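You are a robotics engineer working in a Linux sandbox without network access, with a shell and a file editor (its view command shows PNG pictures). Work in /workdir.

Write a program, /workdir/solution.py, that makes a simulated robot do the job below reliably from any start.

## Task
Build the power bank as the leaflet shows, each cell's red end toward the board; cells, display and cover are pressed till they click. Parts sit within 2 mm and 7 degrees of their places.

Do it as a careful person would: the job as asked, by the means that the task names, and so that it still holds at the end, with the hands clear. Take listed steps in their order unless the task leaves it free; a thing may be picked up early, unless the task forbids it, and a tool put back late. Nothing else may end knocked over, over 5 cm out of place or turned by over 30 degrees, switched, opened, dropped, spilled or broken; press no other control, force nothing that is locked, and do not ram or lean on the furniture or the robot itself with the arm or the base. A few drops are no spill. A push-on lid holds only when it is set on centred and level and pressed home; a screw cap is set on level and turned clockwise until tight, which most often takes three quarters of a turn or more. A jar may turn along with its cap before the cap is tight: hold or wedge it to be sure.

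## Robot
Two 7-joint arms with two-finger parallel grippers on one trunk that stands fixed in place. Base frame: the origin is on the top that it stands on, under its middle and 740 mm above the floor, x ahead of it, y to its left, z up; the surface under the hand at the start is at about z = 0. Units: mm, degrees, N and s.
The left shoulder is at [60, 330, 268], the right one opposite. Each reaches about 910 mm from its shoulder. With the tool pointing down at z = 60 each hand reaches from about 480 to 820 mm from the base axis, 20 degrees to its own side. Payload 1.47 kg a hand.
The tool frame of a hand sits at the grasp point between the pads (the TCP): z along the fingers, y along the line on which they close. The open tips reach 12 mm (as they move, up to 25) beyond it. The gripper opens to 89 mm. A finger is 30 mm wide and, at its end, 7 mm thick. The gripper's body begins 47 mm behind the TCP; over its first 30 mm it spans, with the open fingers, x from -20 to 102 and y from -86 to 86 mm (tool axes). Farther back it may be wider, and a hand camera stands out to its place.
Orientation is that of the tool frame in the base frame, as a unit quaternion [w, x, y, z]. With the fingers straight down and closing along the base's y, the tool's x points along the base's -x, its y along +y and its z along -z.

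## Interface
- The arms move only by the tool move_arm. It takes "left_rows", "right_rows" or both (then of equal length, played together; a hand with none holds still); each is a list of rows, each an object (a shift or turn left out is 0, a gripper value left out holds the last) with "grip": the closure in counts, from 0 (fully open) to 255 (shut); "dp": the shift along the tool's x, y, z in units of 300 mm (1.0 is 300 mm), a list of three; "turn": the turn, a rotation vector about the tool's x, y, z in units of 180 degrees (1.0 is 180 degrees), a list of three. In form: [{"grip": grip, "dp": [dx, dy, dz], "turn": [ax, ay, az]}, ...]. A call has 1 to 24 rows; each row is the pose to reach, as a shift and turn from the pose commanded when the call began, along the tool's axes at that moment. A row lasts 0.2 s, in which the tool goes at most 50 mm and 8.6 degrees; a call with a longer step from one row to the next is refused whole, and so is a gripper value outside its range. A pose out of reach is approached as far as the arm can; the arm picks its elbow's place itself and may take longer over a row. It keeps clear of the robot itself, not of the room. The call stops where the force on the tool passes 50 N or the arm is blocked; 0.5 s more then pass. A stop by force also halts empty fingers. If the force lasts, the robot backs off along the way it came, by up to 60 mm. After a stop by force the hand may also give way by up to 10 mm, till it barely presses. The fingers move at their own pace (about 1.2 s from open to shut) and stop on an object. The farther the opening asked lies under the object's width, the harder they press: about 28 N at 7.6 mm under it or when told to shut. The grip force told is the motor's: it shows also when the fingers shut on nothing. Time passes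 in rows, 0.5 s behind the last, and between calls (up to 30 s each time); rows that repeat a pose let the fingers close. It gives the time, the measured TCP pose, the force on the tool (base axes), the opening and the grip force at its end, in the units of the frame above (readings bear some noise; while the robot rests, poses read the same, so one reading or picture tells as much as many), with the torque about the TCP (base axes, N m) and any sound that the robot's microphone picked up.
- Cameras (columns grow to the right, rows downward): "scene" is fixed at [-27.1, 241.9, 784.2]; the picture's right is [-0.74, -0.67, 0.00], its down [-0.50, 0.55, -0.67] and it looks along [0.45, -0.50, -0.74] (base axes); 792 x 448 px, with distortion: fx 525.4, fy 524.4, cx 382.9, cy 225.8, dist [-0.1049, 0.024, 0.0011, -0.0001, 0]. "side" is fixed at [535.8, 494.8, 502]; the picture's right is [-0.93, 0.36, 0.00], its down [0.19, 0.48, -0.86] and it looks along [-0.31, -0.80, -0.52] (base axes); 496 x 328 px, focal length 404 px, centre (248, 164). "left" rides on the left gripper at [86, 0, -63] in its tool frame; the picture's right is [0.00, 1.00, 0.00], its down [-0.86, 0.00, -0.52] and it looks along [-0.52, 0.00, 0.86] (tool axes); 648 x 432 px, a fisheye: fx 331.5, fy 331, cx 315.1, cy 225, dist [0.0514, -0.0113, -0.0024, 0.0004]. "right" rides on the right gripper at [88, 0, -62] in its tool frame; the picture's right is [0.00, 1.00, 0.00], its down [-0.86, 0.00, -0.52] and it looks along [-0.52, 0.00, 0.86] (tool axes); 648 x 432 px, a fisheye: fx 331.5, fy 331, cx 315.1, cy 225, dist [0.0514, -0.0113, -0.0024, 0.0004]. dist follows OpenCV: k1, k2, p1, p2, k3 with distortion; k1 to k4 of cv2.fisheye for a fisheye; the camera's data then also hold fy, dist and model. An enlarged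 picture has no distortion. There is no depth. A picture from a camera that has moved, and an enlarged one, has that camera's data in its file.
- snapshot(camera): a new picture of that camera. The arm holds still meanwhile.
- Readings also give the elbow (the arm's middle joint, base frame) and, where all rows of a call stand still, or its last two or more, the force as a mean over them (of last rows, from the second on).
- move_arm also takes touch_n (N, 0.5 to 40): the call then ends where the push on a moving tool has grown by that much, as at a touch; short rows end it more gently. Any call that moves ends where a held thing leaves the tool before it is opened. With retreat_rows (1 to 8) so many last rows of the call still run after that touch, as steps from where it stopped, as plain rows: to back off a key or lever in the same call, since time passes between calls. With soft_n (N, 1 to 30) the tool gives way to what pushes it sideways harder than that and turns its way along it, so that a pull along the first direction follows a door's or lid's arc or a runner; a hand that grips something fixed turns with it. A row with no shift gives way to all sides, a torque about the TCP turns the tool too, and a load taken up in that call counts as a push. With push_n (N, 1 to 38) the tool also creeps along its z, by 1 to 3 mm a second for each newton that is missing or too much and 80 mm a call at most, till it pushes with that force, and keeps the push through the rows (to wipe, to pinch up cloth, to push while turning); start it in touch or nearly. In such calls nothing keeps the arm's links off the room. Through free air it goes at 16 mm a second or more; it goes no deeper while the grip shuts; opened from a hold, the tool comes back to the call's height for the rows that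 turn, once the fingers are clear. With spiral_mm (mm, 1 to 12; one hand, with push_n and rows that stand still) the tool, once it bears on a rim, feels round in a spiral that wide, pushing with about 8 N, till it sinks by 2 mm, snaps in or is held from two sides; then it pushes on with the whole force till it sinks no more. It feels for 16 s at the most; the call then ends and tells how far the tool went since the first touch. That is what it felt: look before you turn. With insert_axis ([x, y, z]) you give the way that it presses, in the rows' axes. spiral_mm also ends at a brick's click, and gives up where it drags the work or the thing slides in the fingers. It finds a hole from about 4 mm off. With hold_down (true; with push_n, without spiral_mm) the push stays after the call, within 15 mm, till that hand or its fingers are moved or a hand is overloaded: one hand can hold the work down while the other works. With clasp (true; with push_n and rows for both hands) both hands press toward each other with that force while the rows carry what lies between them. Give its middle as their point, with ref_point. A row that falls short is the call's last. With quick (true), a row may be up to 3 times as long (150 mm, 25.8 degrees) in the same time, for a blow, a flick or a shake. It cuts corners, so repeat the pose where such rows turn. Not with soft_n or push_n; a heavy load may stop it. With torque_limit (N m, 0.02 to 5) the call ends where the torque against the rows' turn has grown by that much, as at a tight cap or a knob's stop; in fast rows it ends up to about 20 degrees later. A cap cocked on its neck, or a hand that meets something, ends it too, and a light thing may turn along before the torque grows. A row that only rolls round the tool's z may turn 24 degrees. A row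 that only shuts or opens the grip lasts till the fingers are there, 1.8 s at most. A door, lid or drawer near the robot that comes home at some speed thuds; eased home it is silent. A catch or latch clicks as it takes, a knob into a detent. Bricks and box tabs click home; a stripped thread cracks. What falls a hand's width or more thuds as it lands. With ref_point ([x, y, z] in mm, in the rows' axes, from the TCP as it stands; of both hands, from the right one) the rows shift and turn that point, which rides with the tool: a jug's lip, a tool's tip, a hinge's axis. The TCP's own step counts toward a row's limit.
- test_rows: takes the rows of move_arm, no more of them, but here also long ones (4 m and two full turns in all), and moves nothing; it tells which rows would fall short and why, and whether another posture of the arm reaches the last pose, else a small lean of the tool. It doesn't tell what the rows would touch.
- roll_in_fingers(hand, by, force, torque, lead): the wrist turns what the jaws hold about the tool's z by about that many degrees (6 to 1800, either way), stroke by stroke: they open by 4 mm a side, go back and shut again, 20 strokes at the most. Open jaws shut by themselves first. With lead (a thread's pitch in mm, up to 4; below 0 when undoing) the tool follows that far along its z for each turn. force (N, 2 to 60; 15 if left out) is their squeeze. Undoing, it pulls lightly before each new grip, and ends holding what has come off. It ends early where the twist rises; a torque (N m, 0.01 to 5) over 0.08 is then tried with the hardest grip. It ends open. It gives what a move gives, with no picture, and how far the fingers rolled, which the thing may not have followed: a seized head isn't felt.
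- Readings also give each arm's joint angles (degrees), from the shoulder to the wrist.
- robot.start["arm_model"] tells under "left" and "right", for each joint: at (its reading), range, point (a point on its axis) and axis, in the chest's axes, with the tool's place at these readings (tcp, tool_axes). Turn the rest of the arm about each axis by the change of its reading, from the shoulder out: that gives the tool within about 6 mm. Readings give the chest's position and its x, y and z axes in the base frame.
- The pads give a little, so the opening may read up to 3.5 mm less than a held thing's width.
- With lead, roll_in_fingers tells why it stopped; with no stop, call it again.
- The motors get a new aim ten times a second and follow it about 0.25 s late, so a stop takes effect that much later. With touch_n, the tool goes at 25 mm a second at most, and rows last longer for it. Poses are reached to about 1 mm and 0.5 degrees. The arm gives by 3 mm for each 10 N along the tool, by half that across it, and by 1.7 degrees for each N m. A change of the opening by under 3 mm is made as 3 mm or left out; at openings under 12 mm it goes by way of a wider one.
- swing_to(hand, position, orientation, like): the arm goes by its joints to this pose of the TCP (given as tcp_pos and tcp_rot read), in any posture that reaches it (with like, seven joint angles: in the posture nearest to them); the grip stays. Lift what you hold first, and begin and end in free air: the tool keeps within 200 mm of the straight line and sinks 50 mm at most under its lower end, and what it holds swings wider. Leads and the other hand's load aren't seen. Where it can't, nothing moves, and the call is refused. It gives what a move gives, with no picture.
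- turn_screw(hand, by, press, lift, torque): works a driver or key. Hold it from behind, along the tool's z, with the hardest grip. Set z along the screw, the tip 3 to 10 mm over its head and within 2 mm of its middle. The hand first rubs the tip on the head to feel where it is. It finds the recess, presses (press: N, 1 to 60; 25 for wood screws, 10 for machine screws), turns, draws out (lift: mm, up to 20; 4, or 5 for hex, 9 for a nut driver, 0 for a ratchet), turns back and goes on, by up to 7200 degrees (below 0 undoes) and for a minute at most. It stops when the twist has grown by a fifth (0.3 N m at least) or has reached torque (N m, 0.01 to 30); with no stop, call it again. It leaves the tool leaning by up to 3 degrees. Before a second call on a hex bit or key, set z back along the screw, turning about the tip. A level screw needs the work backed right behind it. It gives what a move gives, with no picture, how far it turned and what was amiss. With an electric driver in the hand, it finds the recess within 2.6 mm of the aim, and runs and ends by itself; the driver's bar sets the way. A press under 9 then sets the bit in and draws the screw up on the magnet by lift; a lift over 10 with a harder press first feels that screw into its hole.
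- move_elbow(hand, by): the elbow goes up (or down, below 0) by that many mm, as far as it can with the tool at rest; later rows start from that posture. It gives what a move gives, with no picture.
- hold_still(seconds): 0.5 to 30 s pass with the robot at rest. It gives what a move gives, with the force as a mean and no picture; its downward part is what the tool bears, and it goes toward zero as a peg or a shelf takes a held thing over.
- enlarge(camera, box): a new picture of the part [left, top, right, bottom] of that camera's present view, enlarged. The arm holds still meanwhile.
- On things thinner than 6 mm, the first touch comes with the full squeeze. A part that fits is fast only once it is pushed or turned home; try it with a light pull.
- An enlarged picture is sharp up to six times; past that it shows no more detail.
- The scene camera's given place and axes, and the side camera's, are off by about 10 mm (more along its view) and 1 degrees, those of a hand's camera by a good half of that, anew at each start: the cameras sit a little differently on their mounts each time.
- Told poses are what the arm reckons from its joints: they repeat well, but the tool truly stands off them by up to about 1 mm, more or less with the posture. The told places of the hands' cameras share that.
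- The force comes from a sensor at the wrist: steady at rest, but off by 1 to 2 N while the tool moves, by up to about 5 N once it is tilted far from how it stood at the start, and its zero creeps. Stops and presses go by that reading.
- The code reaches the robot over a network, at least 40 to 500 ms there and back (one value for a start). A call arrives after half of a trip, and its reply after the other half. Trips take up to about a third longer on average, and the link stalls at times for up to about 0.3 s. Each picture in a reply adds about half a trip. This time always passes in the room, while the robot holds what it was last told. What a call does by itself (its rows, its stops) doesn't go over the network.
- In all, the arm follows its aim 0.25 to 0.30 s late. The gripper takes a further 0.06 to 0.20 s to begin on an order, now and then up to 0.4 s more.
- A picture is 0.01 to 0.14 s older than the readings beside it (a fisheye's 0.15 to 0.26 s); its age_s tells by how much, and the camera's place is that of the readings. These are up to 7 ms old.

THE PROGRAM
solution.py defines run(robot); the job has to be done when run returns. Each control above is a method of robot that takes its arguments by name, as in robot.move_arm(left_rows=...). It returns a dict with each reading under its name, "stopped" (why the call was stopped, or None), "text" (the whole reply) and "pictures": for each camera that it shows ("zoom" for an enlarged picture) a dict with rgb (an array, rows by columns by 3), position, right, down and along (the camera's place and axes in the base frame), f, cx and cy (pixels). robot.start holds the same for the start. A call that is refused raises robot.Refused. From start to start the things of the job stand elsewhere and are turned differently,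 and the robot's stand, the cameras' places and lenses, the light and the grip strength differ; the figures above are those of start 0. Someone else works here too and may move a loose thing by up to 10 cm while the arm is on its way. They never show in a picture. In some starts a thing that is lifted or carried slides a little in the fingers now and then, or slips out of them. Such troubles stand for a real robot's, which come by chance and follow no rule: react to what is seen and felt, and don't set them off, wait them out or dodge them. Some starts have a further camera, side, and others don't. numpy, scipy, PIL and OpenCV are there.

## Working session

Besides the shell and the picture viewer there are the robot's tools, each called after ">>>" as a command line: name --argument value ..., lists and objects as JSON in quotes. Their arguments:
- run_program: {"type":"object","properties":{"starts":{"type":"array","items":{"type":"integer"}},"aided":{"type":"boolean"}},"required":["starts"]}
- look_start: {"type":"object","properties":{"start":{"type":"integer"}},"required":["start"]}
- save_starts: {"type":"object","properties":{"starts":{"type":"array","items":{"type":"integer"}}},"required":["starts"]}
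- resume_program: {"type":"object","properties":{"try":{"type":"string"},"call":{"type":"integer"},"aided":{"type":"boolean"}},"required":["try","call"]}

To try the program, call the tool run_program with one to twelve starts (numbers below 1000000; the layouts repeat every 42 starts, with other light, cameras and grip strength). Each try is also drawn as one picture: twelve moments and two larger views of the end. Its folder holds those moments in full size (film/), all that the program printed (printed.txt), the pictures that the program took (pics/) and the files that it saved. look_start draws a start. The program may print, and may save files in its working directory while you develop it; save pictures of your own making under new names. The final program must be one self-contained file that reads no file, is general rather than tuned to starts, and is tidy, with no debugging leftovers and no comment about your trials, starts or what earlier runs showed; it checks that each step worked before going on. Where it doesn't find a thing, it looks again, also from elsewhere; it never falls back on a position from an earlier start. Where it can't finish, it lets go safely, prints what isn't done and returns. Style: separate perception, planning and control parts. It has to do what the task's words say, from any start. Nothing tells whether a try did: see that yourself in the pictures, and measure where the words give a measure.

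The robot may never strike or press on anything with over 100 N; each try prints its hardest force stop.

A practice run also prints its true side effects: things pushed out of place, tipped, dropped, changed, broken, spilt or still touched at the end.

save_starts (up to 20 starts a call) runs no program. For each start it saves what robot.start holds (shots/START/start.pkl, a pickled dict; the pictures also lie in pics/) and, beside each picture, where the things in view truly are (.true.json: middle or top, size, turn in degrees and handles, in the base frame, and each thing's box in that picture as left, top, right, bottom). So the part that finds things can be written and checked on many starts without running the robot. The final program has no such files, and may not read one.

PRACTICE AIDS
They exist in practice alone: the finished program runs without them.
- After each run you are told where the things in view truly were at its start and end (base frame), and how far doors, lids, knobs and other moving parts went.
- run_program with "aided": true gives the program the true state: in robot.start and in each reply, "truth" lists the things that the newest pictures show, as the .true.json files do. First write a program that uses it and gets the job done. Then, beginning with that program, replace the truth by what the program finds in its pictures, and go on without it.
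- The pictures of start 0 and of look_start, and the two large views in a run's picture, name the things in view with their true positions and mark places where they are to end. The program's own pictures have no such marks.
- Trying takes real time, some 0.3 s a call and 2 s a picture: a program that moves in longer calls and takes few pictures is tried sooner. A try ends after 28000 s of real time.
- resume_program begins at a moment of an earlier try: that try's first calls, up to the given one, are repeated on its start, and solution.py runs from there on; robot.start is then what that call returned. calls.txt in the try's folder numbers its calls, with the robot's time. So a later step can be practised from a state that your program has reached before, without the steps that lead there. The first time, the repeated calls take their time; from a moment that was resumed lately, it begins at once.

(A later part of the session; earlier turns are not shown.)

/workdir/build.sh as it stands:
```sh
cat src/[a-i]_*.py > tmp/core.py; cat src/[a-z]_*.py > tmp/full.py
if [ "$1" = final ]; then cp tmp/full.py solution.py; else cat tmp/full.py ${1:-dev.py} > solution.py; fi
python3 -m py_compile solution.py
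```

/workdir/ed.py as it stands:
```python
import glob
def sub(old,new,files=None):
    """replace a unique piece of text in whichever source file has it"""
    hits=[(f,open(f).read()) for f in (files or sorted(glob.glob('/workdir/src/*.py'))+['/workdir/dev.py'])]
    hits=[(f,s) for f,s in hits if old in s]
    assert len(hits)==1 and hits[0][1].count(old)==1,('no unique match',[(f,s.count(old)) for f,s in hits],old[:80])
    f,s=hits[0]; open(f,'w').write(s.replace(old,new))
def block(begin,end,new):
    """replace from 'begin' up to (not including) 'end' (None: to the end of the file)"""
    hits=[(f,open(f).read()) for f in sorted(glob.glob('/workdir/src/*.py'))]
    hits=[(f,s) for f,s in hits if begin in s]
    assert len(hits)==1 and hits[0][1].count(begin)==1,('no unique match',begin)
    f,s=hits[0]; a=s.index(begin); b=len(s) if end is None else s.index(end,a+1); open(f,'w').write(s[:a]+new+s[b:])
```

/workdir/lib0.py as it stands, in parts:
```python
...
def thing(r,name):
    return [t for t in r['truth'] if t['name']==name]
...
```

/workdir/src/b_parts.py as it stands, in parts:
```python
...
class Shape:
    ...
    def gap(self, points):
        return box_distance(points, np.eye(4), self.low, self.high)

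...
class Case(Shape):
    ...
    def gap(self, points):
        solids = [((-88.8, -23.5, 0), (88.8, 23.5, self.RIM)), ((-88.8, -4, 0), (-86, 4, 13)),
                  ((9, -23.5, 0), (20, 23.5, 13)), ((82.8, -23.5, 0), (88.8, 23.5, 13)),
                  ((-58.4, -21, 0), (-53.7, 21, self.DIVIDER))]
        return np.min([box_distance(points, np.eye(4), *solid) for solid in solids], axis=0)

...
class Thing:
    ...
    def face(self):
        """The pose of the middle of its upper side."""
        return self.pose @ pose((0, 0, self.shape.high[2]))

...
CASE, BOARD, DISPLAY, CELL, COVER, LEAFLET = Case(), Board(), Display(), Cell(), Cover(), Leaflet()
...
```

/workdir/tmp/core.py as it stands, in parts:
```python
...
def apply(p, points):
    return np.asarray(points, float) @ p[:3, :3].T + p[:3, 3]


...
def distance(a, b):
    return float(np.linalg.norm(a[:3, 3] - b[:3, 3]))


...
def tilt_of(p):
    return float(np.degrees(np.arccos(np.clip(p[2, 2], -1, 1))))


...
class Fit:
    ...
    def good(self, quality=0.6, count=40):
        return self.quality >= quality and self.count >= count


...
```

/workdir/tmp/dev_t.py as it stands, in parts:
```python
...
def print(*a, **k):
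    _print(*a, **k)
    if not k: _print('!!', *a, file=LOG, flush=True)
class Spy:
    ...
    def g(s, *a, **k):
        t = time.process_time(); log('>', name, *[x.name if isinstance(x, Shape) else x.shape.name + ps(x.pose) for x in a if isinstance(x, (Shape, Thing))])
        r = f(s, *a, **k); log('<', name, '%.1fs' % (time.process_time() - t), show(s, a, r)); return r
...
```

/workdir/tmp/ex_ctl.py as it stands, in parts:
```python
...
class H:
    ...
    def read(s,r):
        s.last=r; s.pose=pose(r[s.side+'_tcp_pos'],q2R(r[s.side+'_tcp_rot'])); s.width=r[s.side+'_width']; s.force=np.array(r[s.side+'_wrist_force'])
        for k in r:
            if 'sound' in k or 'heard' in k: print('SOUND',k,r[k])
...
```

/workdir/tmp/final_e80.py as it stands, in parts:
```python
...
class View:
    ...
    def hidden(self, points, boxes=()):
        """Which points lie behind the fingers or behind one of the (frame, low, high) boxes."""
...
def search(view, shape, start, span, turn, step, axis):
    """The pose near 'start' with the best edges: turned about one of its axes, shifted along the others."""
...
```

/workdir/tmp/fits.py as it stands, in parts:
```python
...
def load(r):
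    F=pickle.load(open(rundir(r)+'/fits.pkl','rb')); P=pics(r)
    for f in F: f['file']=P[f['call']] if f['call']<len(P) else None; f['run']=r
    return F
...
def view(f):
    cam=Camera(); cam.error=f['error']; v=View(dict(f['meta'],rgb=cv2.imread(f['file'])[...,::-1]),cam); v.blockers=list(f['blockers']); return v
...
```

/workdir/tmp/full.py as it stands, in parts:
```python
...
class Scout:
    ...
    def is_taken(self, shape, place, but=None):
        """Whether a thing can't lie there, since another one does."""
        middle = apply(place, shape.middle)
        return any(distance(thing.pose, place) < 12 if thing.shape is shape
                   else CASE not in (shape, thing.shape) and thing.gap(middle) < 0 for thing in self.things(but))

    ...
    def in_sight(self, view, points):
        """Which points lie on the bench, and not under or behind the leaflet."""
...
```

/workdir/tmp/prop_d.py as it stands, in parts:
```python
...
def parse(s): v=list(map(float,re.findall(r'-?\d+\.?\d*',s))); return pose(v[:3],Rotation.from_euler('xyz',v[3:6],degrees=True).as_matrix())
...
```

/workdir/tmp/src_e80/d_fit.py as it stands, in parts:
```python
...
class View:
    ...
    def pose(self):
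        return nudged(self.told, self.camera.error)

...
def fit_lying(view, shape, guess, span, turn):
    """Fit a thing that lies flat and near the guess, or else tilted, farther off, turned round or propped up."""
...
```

```bash
cd /workdir && grep -n "class Fit" -A22 src/d_fit.py; grep -n "^def locate" -A42 src/d_fit.py; grep -n "^def plainest" -A32 src/d_fit.py; cat tmp/fits.py | head -30; ls runs/071_start124
```

```text
138:class Fit:
139-    """A fitted pose. 'count' edge points are in view, the share 'shown' of all; 'quality' is the share that fit."""
140-    pose: np.ndarray
141-    quality: float
142-    count: int
143-    shown: float = 0.0
144-
145-    def good(self, quality=0.6, count=40):
146-        return self.quality >= quality and self.count >= count
147-
148-
149-def search(view, shape, start, span, turn, step, axis):
150-    """The pose near 'start' with the best edges: turned about one of its axes, shifted along the others."""
151-    edges, _, normals = visible_edges(view, shape, start)
152-    if len(edges) < 12:
153-        return start
154-    every = slice(None, None, 1 + len(edges) // 160)
155-    edges, normals = edges[every], normals[every]
156-    across = np.delete(np.eye(3), axis, axis=0)
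157-    turn_step = np.degrees(step / np.abs(edges.points @ across.T).max())
158-    offsets, angles = (np.arange(-int(np.ceil(limit / size)), int(np.ceil(limit / size)) + 1) * size
159-                       for limit, size in ((span, step), (turn, turn_step)))
160-    shifts = np.array(list(itertools.product(offsets, offsets))) @ across
211:def locate(view, shape, guess, span, turn, spread, axis=2):
212-    """Search within 'span' mm and 'turn' degrees of a guess, then fit. With wrong colours no fit is a good one."""
213-    if view is None:
214-        return Fit(guess, 0.0, 0)
215-    start = guess
216-    if span > 5:
217-        start = search(view, shape, start, span, turn, 2.0, axis)
218-        span, turn = 2.0, min(turn, np.degrees(2.0 / max(shape.high[:2])))
219-    if span:
220-        start = search(view, shape, start, span, turn, 0.7, axis)
221-    fit = refine(view, shape, start, spread)
222-    if fit.quality > 0.4 and not colours_agree(view, shape, fit.pose):
223-        fit.quality = 0.4
224-    return fit
225-
226-
227-def plainest(view, shape, groups):
228-    """Try groups of searches, the plainest first, until one gives a good fit. A later fit must be clearly better."""
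229-    best = Fit(groups[0][0][0], -1.0, 0)
230-    for group in groups:
231-        for trial in group:
232-            fit = locate(view, shape, *trial)
233-            if fit.quality > best.quality + 0.05 and fit.count > best.count / 2:
234-                best = fit
235-            if best.good(0.95):
236-                break
237-        if best.good(0.75):
238-            break
239-    return best
240-
241-
242-def tilted(shape, place, axis, angle):
243-    """A pose turned about one of its axes through the middle of the thing."""
244-    return place @ pose(shape.middle, rot(axis, angle)) @ pose(-shape.middle)
245-
246-
247-def grounded(view, shape, place, height):
248-    """A pose shifted along the line of sight until the thing's lowest corner is at a height."""
249-    ray = place[:3, 3] - view.pose[:3, 3]
250-    return shifted(place, ray * (height - apply(place, shape.outline())[:, 2].min()) / ray[2])
251-
252-
253-def fit_propped(view, shape, fit):
227:def plainest(view, shape, groups):
228-    """Try groups of searches, the plainest first, until one gives a good fit. A later fit must be clearly better."""
229-    best = Fit(groups[0][0][0], -1.0, 0)
230-    for group in groups:
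231-        for trial in group:
232-            fit = locate(view, shape, *trial)
233-            if fit.quality > best.quality + 0.05 and fit.count > best.count / 2:
234-                best = fit
235-            if best.good(0.95):
236-                break
237-        if best.good(0.75):
238-            break
239-    return best
240-
241-
242-def tilted(shape, place, axis, angle):
243-    """A pose turned about one of its axes through the middle of the thing."""
244-    return place @ pose(shape.middle, rot(axis, angle)) @ pose(-shape.middle)
245-
246-
247-def grounded(view, shape, place, height):
248-    """A pose shifted along the line of sight until the thing's lowest corner is at a height."""
249-    ray = place[:3, 3] - view.pose[:3, 3]
250-    return shifted(place, ray * (height - apply(place, shape.outline())[:, 2].min()) / ray[2])
251-
252-
253-def fit_propped(view, shape, fit):
254-    """Tilt a poor fit step by step, in case the thing lies with one side up on another."""
255-    steps = [(axis, sign * min(18, np.degrees(4.5 / half))) for sign in (1, -1)
256-             for axis, half, spread in zip('xy', shape.high[1::-1], shape.spread[3:]) if spread > 1]
257-    spread, best = np.multiply(shape.spread, (1, 1, 1, 3, 3, 1)), fit
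258-    for _ in range(3):
259-        trial = plainest(view, shape, [[(grounded(view, shape, tilted(shape, best.pose, *step), 2), 4, 6, spread)
import sys; sys.path.insert(0,'.'); sys.path.insert(0,'tmp')
from full import *
import pickle,glob,os
from mont import mont
np.set_printoptions(precision=2,suppress=True,linewidth=200)
SHP={s.name:s for s in (CASE,BOARD,DISPLAY,CELL,COVER)}
def rundir(r): return glob.glob('runs/%s*'%r)[0] if not os.path.isdir(r) else r
def pics(r): return [f for f in sorted(glob.glob(rundir(r)+'/pics/*.png'),key=lambda f:int(os.path.basename(f).split('_')[0])) if not os.path.basename(f).startswith('000')]
def load(r):
    F=pickle.load(open(rundir(r)+'/fits.pkl','rb')); P=pics(r)
    for f in F: f['file']=P[f['call']] if f['call']<len(P) else None; f['run']=r
    return F
def shape_of(f): return (*Board.fallen,*Display.fallen)[f.get('variant2',f.get('variant'))] if f.get('variant',4)<4 or f.get('variant2',6)<6 else Case([(SHP[n],p) for n,p in f.get('content',())]) if f['shape']=='case' else SHP[f['shape']]
def view(f):
    cam=Camera(); cam.error=f['error']; v=View(dict(f['meta'],rgb=cv2.imread(f['file'])[...,::-1]),cam); v.blockers=list(f['blockers']); return v
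def draw(v,sh,pl,size=480,gamma=0.7,crop=1.2):
    im=(255*(v.rgb[...,::-1]/255.)**gamma).astype(np.uint8).copy()
    u=np.clip(v.project(apply(pl,sh.outline())),0,v.size); c=(u.min(0)+u.max(0))/2; h=max((u.max(0)-u.min(0)).max()/2*crop,20)
    if not crop: c=v.size/2; h=v.size.max()/2
    k=size/(2*h); M=np.array([[k,0,size/2-k*c[0]],[0,k,size/2-k*c[1]]]); im=cv2.warpAffine(im,M,(size,size),flags=cv2.INTER_CUBIC)
    e,px,n=visible_edges(v,sh,pl); m=match_edges(v,sh,pl,1.6*sh.tolerance); tol=sh.tolerance*max(3.6,v.pixels_per_mm(pl[:3,3])); ok={tuple(p) for p in m.points[np.abs(m.gaps(pl))<tol]} if len(m.points) else set()
    for p,q in zip(px,e.points): cv2.circle(im,tuple(np.round((p*k+M[:,2])*16).astype(int).tolist()),14,(0,255,0) if tuple(q) in ok else (0,255,255),-1,cv2.LINE_AA,4)
    return im
def label(im,t): cv2.putText(im,t,(4,16),0,0.5,(255,255,255),3); cv2.putText(im,t,(4,16),0,0.5,(0,0,0),1); return im
if __name__=='__main__':
    ims=[]; crop=1.2
    for a in sys.argv[1:]:
        if a=='full': crop=0; continue
        if '_' in a: F=load(a); continue
        fs=[f for f in F if f['call']==int(a)]
calls.txt
film
film.png
fits.pkl
log.txt
pics
printed.txt
solution.py
```

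```bash
cd /workdir && sed -n 262,300p src/d_fit.py; grep -n "shown" src/*.py; sed -n 150,160p runs/071_start124/log.txt | grep -E "fit|rests" | cut -c1-140; python3 tmp/fits.py 071_start124 50 162 622
```

```text
            return trial
        if trial.quality < best.quality + 0.03:
            break
        best = trial
    return fit


def fit_lying(view, shape, guess, span, turn):
    """Fit a thing that lies flat and near the guess, or else tilted, farther off, turned round or propped up."""
    flat = guess if tilt_of(guess) < 3 else flat_pose(*guess[:3, 3], yaw_of(guess))
    starts = [(flat, guess, span, turn), (flat, guess, 12, 15)]
    if shape.twin is not None:
        starts.append((flat @ shape.twin, flat @ shape.twin, 8, 12))
    fit = plainest(view, shape, [[(settled, *reach, shape.settled), (free, *reach, shape.spread)]
                                 for settled, free, *reach in starts])
    if isinstance(shape, Case):
        return fit
    if fit.good(0.25) and not fit.good(0.75):
        fit = fit_propped(view, shape, fit)
    if fit.good() and apply(fit.pose, shape.outline())[:, 2].min() < -1:
        fit.pose = grounded(view, shape, fit.pose, 0)
    return fit


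def fit_roughly(view, shape, guess, span, turn):
    """Fit a thing through a camera whose place is not yet well known, least of all along its view."""
    return plainest(view, shape, [[(view.farther(guess, depth) if view else guess, span, turn, (9, 9, 9, 3, 3, 9))]
                                  for depth in (0, -12, 12, -24, 24)])


def fit_held(view, shape, guess, axis):
    """Fit a part that has one of its axes across the fingers: it may have slid along them and turned about that."""
    spread = np.array((3, 1, 2, 1.5, 5, 1.5) if axis else (1, 3, 2, 5, 1.5, 1.5))
    spread[3] = min(spread[3], shape.spread[3])
    turned = [tilted(shape, guess, 'xy'[axis], angle) for angle in (12, -12, 25, -25)]
    return plainest(view, shape, [[(guess, 0, 0, spread), (guess, 2, 3, spread, axis), (guess, 2, 1.5, spread)],
                                  [(start, 5, 7, spread, axis) for start in (guess, *turned)],
                                  [(guess, 10, 20, spread, axis)]])

src/b_parts.py:334:        shown = [face.moved(pose(self.middle, rot('y', 90 * self.side)))] * int(self.side * unit(eye)[0] > 0.25)
src/b_parts.py:337:        return Edges.join([super().edges(eye), *shown, *uprights])
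src/d_fit.py:139:    """A fitted pose. 'count' edge points are in view, the share 'shown' of all; 'quality' is the share that fit."""
src/d_fit.py:143:    shown: float = 0.0
src/e_find.py:70:                shown = layer.take((cells @ (layer.shape[1], 1))[:, None] + steps @ (layer.shape[1], 1), mode='clip')
src/e_find.py:71:                scores = scores * (0.15 + 0.85 * shown.mean(axis=1))
src/e_find.py:84:    """Where the wide pictures have shown the bare bench, and where the dark mat."""
src/j_task.py:72:        if not fit.good(looks.evidence) and fit.good(0.45) and fit.shown < 0.6:
src/j_task.py:130:            if (fit.good(shape.evidence + tilt_of(fit.pose) / 200) and fit.shown > 0.5
  fit p33 refit case span 3 q 0.93 n 517 (350.2 -406.3 0.5 | -0.1 0.1 176.0) d [-0.7  0.8  0.1 -0.  -0.  -0.3]
  fit p33 refit case span 3 q 0.93 n 517 (350.2 -406.3 0.5 | -0.1 0.1 176.0) d [-0.7  0.8  0.1 -0.  -0.  -0.3]
  fit p34 refit board span 3 q 0.99 n 232 (422.2 -411.6 9.0 | -0.1 0.1 176.0) d [-0.7  0.2  1.4  0.   0.   0.1]
rests_on board [ 0.5  0.2 -0.2  0.   0.   0.1] True
rests_on board [ 0.5  0.2 -0.2  0.   0.   0.1] True
```

View /workdir/tmp/a.png

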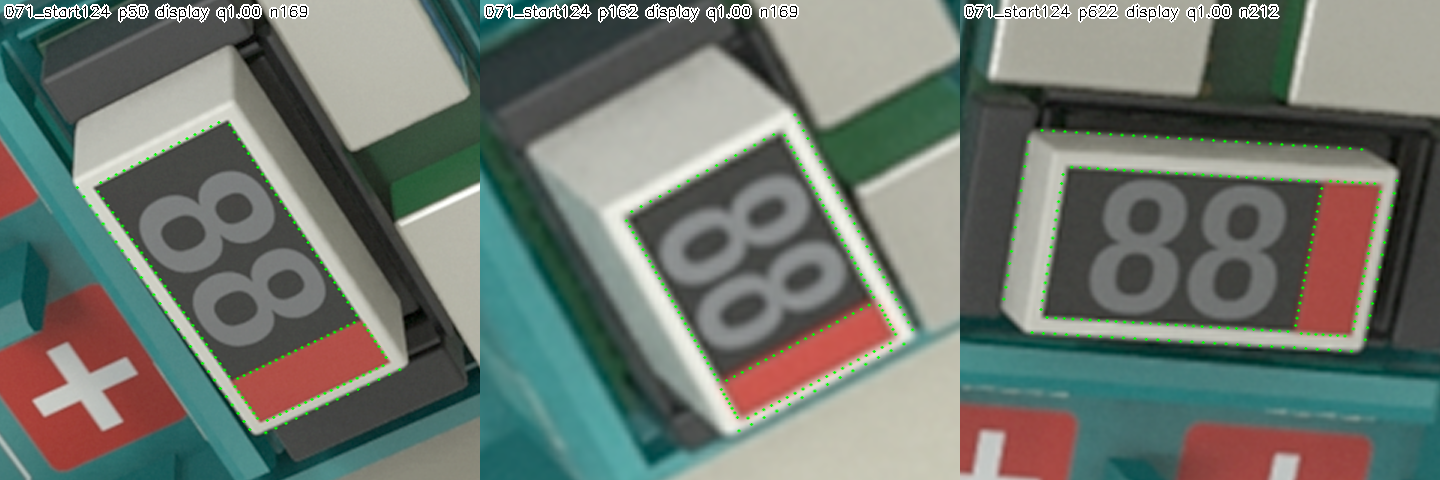

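```bash
cd /workdir && grep -n "^def refine" -A24 src/d_fit.py | tail -9; cat > tmp/dbg124.py <<'E'
import sys; sys.path.insert(0,'.'); sys.path.insert(0,'tmp')
from fits import *
F=load('071_start124')
for c in (50,62,162,621,622):
    f=[f for f in F if f['call']==c][0]; v=view(f); fit=fit_lying(v,DISPLAY,f['guess'],8,12)
    print(c,fit.quality,fit.count,round(fit.shown,2),fit.pose[:3,3],tilt_of(fit.pose),[(n,p[:3,3]) for n,p in f['content']])
    case=[g for g in F if g['shape']=='case' and g['call']<=c and g['q']>0.6][-1]['pose']
    b=Thing(BOARD,case@f['content'][0][1]); print('   board',b.pose[:3,3],'gap',b.gap(apply(fit.pose,DISPLAY.middle)))
E
python3 tmp/dbg124.py; grep -n "def apart" -A4 src/e_find.py | tail -3
```

```text
200-
201-
202-def colours_agree(view, shape, place):
203-    def sample(points):
204-        points = apply(place, points)
205-        pixels = view.project(points)
206-        return view.sample(pixels, 1.0)[view.inside(pixels) & ~view.hidden(points), :3]
207-
208-    return shape.has_colours(sample, apply(inverse(place), view.pose[:3, 3]))
50 1.0 169 0.8 [ 415.99 -409.55   12.26] 0.0012895631283178146 [('board', array([-71.09,   0.22,   6.79]))]
   board [ 421.11 -411.05    7.26] gap 1.9997694862481215
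62 1.0 169 0.8 [ 415.9  -409.6    12.13] 0.0012849551491377262 [('board', array([-71.09,   0.22,   6.79]))]
   board [ 421.11 -411.05    7.26] gap 1.8697988663999343
162 1.0 169 0.8 [ 416.54 -409.36   12.7 ] 1.5639713511862188 [('board', array([-71.09,   0.22,   6.79]))]
   board [ 420.67 -411.7     6.18] gap 3.514084580327056
621 1.0 169 0.8 [ 416.18 -409.12   12.55] 0.00043003842076135896 [('board', array([-71.09,   0.22,   6.79]))]
   board [ 421.02 -411.34    7.22] gap 2.321340527374737
622 1.0 212 1.0 [ 416.46 -408.69   14.42] 0.0004716309299019292 [('board', array([-71.09,   0.22,   6.79]))]
   board [ 421.02 -411.34    7.22] gap 4.194537739582376
100-    gaps = [thing.gap(np.c_[points[:, :2], np.full(len(points), thing.middle[2])]) for thing in things]
101-    return np.min([np.full(len(points), np.inf), *gaps], axis=0) > 2
102-
```

```bash
cd /workdir && grep -n "def hidden" -A18 src/*.py | cut -d- -f2- | cut -c1-140; grep -n "hidden(" src/*.py | cut -c1-170
```

```text
src/d_fit.py:67:    def hidden(self, points, boxes=()):
68-        """Which points lie behind the fingers or behind one of the (frame, low, high) boxes."""
69-        result = np.zeros(points.shape[:-1], bool)
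70-        eye = self.pose[:3, 3]
71-        for frame, low, high in [*self.blockers, *boxes]:
72-            to_box = inverse(frame)
73-            start, way = apply(to_box, eye), (points - eye) @ to_box[:3, :3].T
74-            way = np.where(np.abs(way) < 1e-9, 1e-9, way)
75-            a, b = (np.asarray(low) - start) / way, (np.asarray(high) - start) / way
76-            enter, leave = np.minimum(a, b).max(axis=-1), np.maximum(a, b).min(axis=-1)
77-            result |= (enter < leave) & (enter < 1) & (leave > 0)
78-        return result
79-
80-
81-def visible_edges(view, shape, place):
82-    """The edges of a shape that a view can show, their pixels and the outward normals there."""
83-    edges = shape.edges(apply(inverse(place), view.pose[:3, 3]))
84-    points = apply(place, edges.points)
85-    keep = view.inside(view.project(points), 5) & ~view.hidden(points, [(place, *b) for b in shape.walls])
src/d_fit.py:67:    def hidden(self, points, boxes=()):
src/d_fit.py:85:    keep = view.inside(view.project(points), 5) & ~view.hidden(points, [(place, *b) for b in shape.walls])
src/d_fit.py:206:        return view.sample(pixels, 1.0)[view.inside(pixels) & ~view.hidden(points), :3]
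src/e_find.py:49:            seen[seen] = ~self.view.hidden(points[seen])
src/j_task.py:107:            seen &= (room.leaflet.gap(points) > -6) & ~view.hidden(points, [sheet])
```

```bash
cd /workdir && cat > tmp/e84.py <<'E'
from ed import *
sub('''            if (fit.good(shape.evidence + tilt_of(fit.pose) / 200) and fit.shown > 0.5
                    and self.in_sight(view, fit.pose[None, :3, 3])[0] and not self.is_taken(shape, fit.pose)
                    and all(distance(fit.pose, place) > 15 for place in self.mirages)):
                self.loose.append(Thing(shape, fit.pose))
''','''            thing = Thing(shape, fit.pose)
            if (fit.good(shape.evidence + tilt_of(fit.pose) / 200) and fit.shown > 0.5
                    and self.in_sight(view, thing.face[None, :3, 3])[0] and not self.is_taken(shape, fit.pose)
                    and all(distance(fit.pose, place) > 15 for place in self.mirages)):
                self.loose.append(thing)
''')
E
PYTHONPATH=. python3 tmp/e84.py && sh build.sh
```

```text
(no output)
```

>>> resume_program --try "071_start124" --call 178

```text
start 124: the program ran to its end; ended at 1018 s after 951 calls; force stops 0; side effects: none; picture: runs/072_start124/film.png
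truly, at the start (base frame, mm): power bank case middle [349.0, -436.0, 7.0], turned -176.0 degrees; charger board middle [318.0, 87.0, 14.0], turned -110.0 degrees; purple cell middle [163.0, -179.0, 9.0], turned 1.0 degrees; purple cell middle [294.0, -89.0, 11.0], turned -19.0 degrees; purple cell middle [259.0, -242.0, 9.0], turned -2.0 degrees; purple cell middle [160.0, -272.0, 9.0], turned -166.0 degrees; charge display middle [387.0, 62.0, 14.0], turned -110.0 degrees; power bank cover middle [466.0, -140.0, 10.0], turned -89.0 degrees; power bank leaflet middle [630.0, -106.0, 133.0], turned -88.0 degrees; black work mat middle [416.0, -141.0, 2.0], turned -89.0 degrees; cell mat middle [399.0, -323.0, 4.0], turned -90.0 degrees; small parts mat middle [350.0, 75.0, 5.0], turned -110.0 degrees; scrap tray middle [399.0, 213.0, 11.0], turned -90.0 degrees
truly, at the end (base frame, mm): power bank case middle [350.0, -406.0, 7.0], turned 176.0 degrees; charger board middle [421.0, -411.0, 11.0], turned 176.0 degrees; purple cell middle [163.0, -179.0, 9.0], turned 1.0 degrees; purple cell middle [294.0, -89.0, 11.0], turned -19.0 degrees; purple cell middle [259.0, -242.0, 9.0], turned -2.0 degrees; purple cell middle [160.0, -272.0, 9.0], turned -166.0 degrees; charge display middle [416.0, -409.0, 17.0], turned 177.0 degrees; power bank cover middle [466.0, -140.0, 10.0], turned -89.0 degrees; black work mat middle [416.0, -141.0, 2.0], turned -89.0 degrees; small parts mat middle [350.0, 75.0, 5.0], turned -110.0 degrees; power bank leaflet middle [630.0, -106.0, 133.0], turned -88.0 degrees; scrap tray middle [399.0, 213.0, 11.0], turned -90.0 degrees; cell mat middle [399.0, -323.0, 4.0], turned -90.0 degrees; phone cover middle [369.0, 398.0, 29.0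], turned -90.0 degrees; blue battery middle [429.0, 590.0, 14.0], turned -90.0 degrees; green parts mat middle [389.0, 590.0, 5.0], turned -90.0 degrees
board: not found: display
board: not found: display
board: not found: display
Not built in: board, display, cell, cell, cell, cell, cover
calls 951 pictures 807 cpu 238
```

```bash
cd /workdir; grep -n "fit p.* \(display\|board\)" runs/072_start124/log.txt | awk -F'[(|]' '{split($2,a," "); if (a[1]>400 && a[1]<432 && a[2]>-425 && a[2]<-395) print}' | grep -E "q (0\.[6-9]|1\.)" | cut -c1-130 | awk '{k=$3; if (k!=p) print; p=k}' | head -20; grep -n "^!!" runs/072_start124/log.txt
```

```text
481:  fit p91 examine board span 8 q 0.81 n 203 (418.9 -402.6 14.9 | -0.0 0.0 175.9) d [ 0.3 -8.5  7.9 -0.   0.  -1.3]
635:  fit p114 fit_lying display span 4 q 0.71 n 41 (425.9 -420.1 6.7 | -23.4 2.0 84.6) d [ 4.  -1.6  0.5 -5.3  3.5 -3.5]
937:  fit p165 fit_lying display span 4 q 0.97 n 33 (413.5 -409.1 11.4 | 5.9 30.6 -13.3) d [-5.9  4.6  1.4 -0.9 -6.1  3.4]
975:  fit p171 examine display span 8 q 1.00 n 37 (415.4 -410.2 9.9 | -0.0 -0.0 176.7) d [ 0.6 -0.8  2.9 -0.  -0.  -3.3]
1009:  fit p174 fit_lying display span 4 q 0.71 n 58 (413.7 -419.8 8.1 | -39.6 7.1 -6.4) d [ 0.8  4.1  0.6  1.5 11.   4.2]
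1107:  fit p199 fit_lying display span 4 q 0.70 n 43 (418.8 -414.1 4.4 | -9.0 8.4 -6.2) d [ 0.3  8.1  1.9 -6.3  5.1 -0.5]
1148:  fit p202 fit_lying display span 4 q 0.63 n 123 (416.0 -413.6 11.5 | 56.3 1.0 -4.8) d [-4.5  3.4  3.6 32.9  9.7  5.3]
1167:  fit p211 fit_lying display span 4 q 0.82 n 44 (415.9 -414.6 4.6 | -14.1 -1.1 -3.7) d [-3.9  3.9  0.2  3.1 -1.   0.3]
1215:  fit p216 fit_lying display span 4 q 0.79 n 14 (418.4 -409.8 6.3 | 4.5 20.1 -8.2) d [-3.5  3.1  0.1  0.   0.1  1.4]
1545:  fit p286 examine display span 8 q 1.00 n 43 (416.3 -409.8 10.9 | -0.0 0.0 176.7) d [ -1.7   1.    3.9  -0.    0.  -13.3]
1561:  fit p288 examine display span 8 q 1.00 n 43 (416.3 -409.8 10.5 | -0.0 0.0 176.7) d [ 4.4  1.9  3.5 -0.   0.  16.7]
1566:  fit p289 examine display span 8 q 1.00 n 43 (416.3 -409.8 10.8 | -0.0 0.0 176.7) d [ 9.4  3.6  3.8 -0.   0.  36.7]
1634:  fit p299 examine display span 12 q 0.70 n 64 (416.1 -413.9 12.2 | 0.0 -0.0 -4.2) d [-1.9 13.1  5.2  0.  -0.  -4.2]
1664:  fit p304 examine display span 8 q 1.00 n 43 (416.3 -409.8 10.8 | -0.0 0.0 176.7) d [ -1.7   1.    3.8  -0.    0.  -13.3]
1666:  fit p305 examine display span 8 q 1.00 n 43 (416.3 -409.8 10.6 | -0.0 0.0 176.7) d [ 4.4  1.9  3.6 -0.   0.  16.7]
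1685:  fit p307 examine display span 8 q 1.00 n 43 (416.3 -409.8 10.4 | -0.0 0.0 176.7) d [ 7.8  2.3  3.4 -0.   0.  36.7]
2206:  fit p412 examine display span 8 q 1.00 n 37 (415.6 -410.2 10.1 | -0.0 -0.0 176.6) d [ 0.4 -0.8  3.1 -0.  -0.  -3.4]
2260:  fit p418 fit_lying display span 4 q 0.81 n 54 (413.8 -419.7 8.4 | -39.6 8.0 -6.8) d [-5.6  4.1  0.8  1.6  5.   1.7]
2329:  fit p442 examine display span 8 q 0.71 n 42 (419.8 -411.9 11.1 | -1.9 1.2 -4.2) d [ 1.5 16.1  4.1 -2.   0.9 15.8]
2384:  fit p456 fit_lying display span 4 q 0.84 n 44 (415.6 -413.9 7.0 | -13.0 2.9 -4.9) d [ -2.4   4.1   1.2  -1.7 -13.3  -5.6]
1688:!! board: not found: display
2913:!! board: not found: display
4165:!! board: not found: display
4168:!! Not built in: board, display, cell, cell, cell, cell, cover
```

```bash
cd /workdir && sh build.sh final && cat >> tmp/dbg124.py <<'E'
    print('   hidden: origin',v.hidden(fit.pose[None,:3,3])[0],'face',v.hidden(Thing(DISPLAY,fit.pose).face[None,:3,3])[0])
E
python3 tmp/dbg124.py | grep hidden; awk 'length>120{print FILENAME": "FNR}' solution.py; python3 - <<'E'
import ast,re,collections
s=open('/workdir/solution.py').read(); t=ast.parse(s)
words=collections.Counter(re.findall(r'[A-Za-z_]\w*',s))
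names=[n.name for n in ast.walk(t) if isinstance(n,(ast.FunctionDef,ast.ClassDef))]+[x.id for n in ast.walk(t) if isinstance(n,ast.Assign) for tg in n.targets for x in ast.walk(tg) if isinstance(x,ast.Name)]
print('unused',[n for n in set(names) if words[n]<2 and not n.startswith('__')])
print([l for l in s.splitlines() if re.search(r'\bopen\(|pickle|start ?\d|trial run|TODO|debug',l)][:5], len(s.splitlines()))
E
diff <(cat tmp/final_e80.py) solution.py | grep -c '^[<>]'; cp solution.py tmp/final_e84.py; rm -rf tmp/src_e84; cp -r src tmp/src_e84
```

```text
   hidden: origin True face False
   hidden: origin True face False
   hidden: origin True face False
   hidden: origin True face False
   hidden: origin False face False
unused []
[] 2518
103
```

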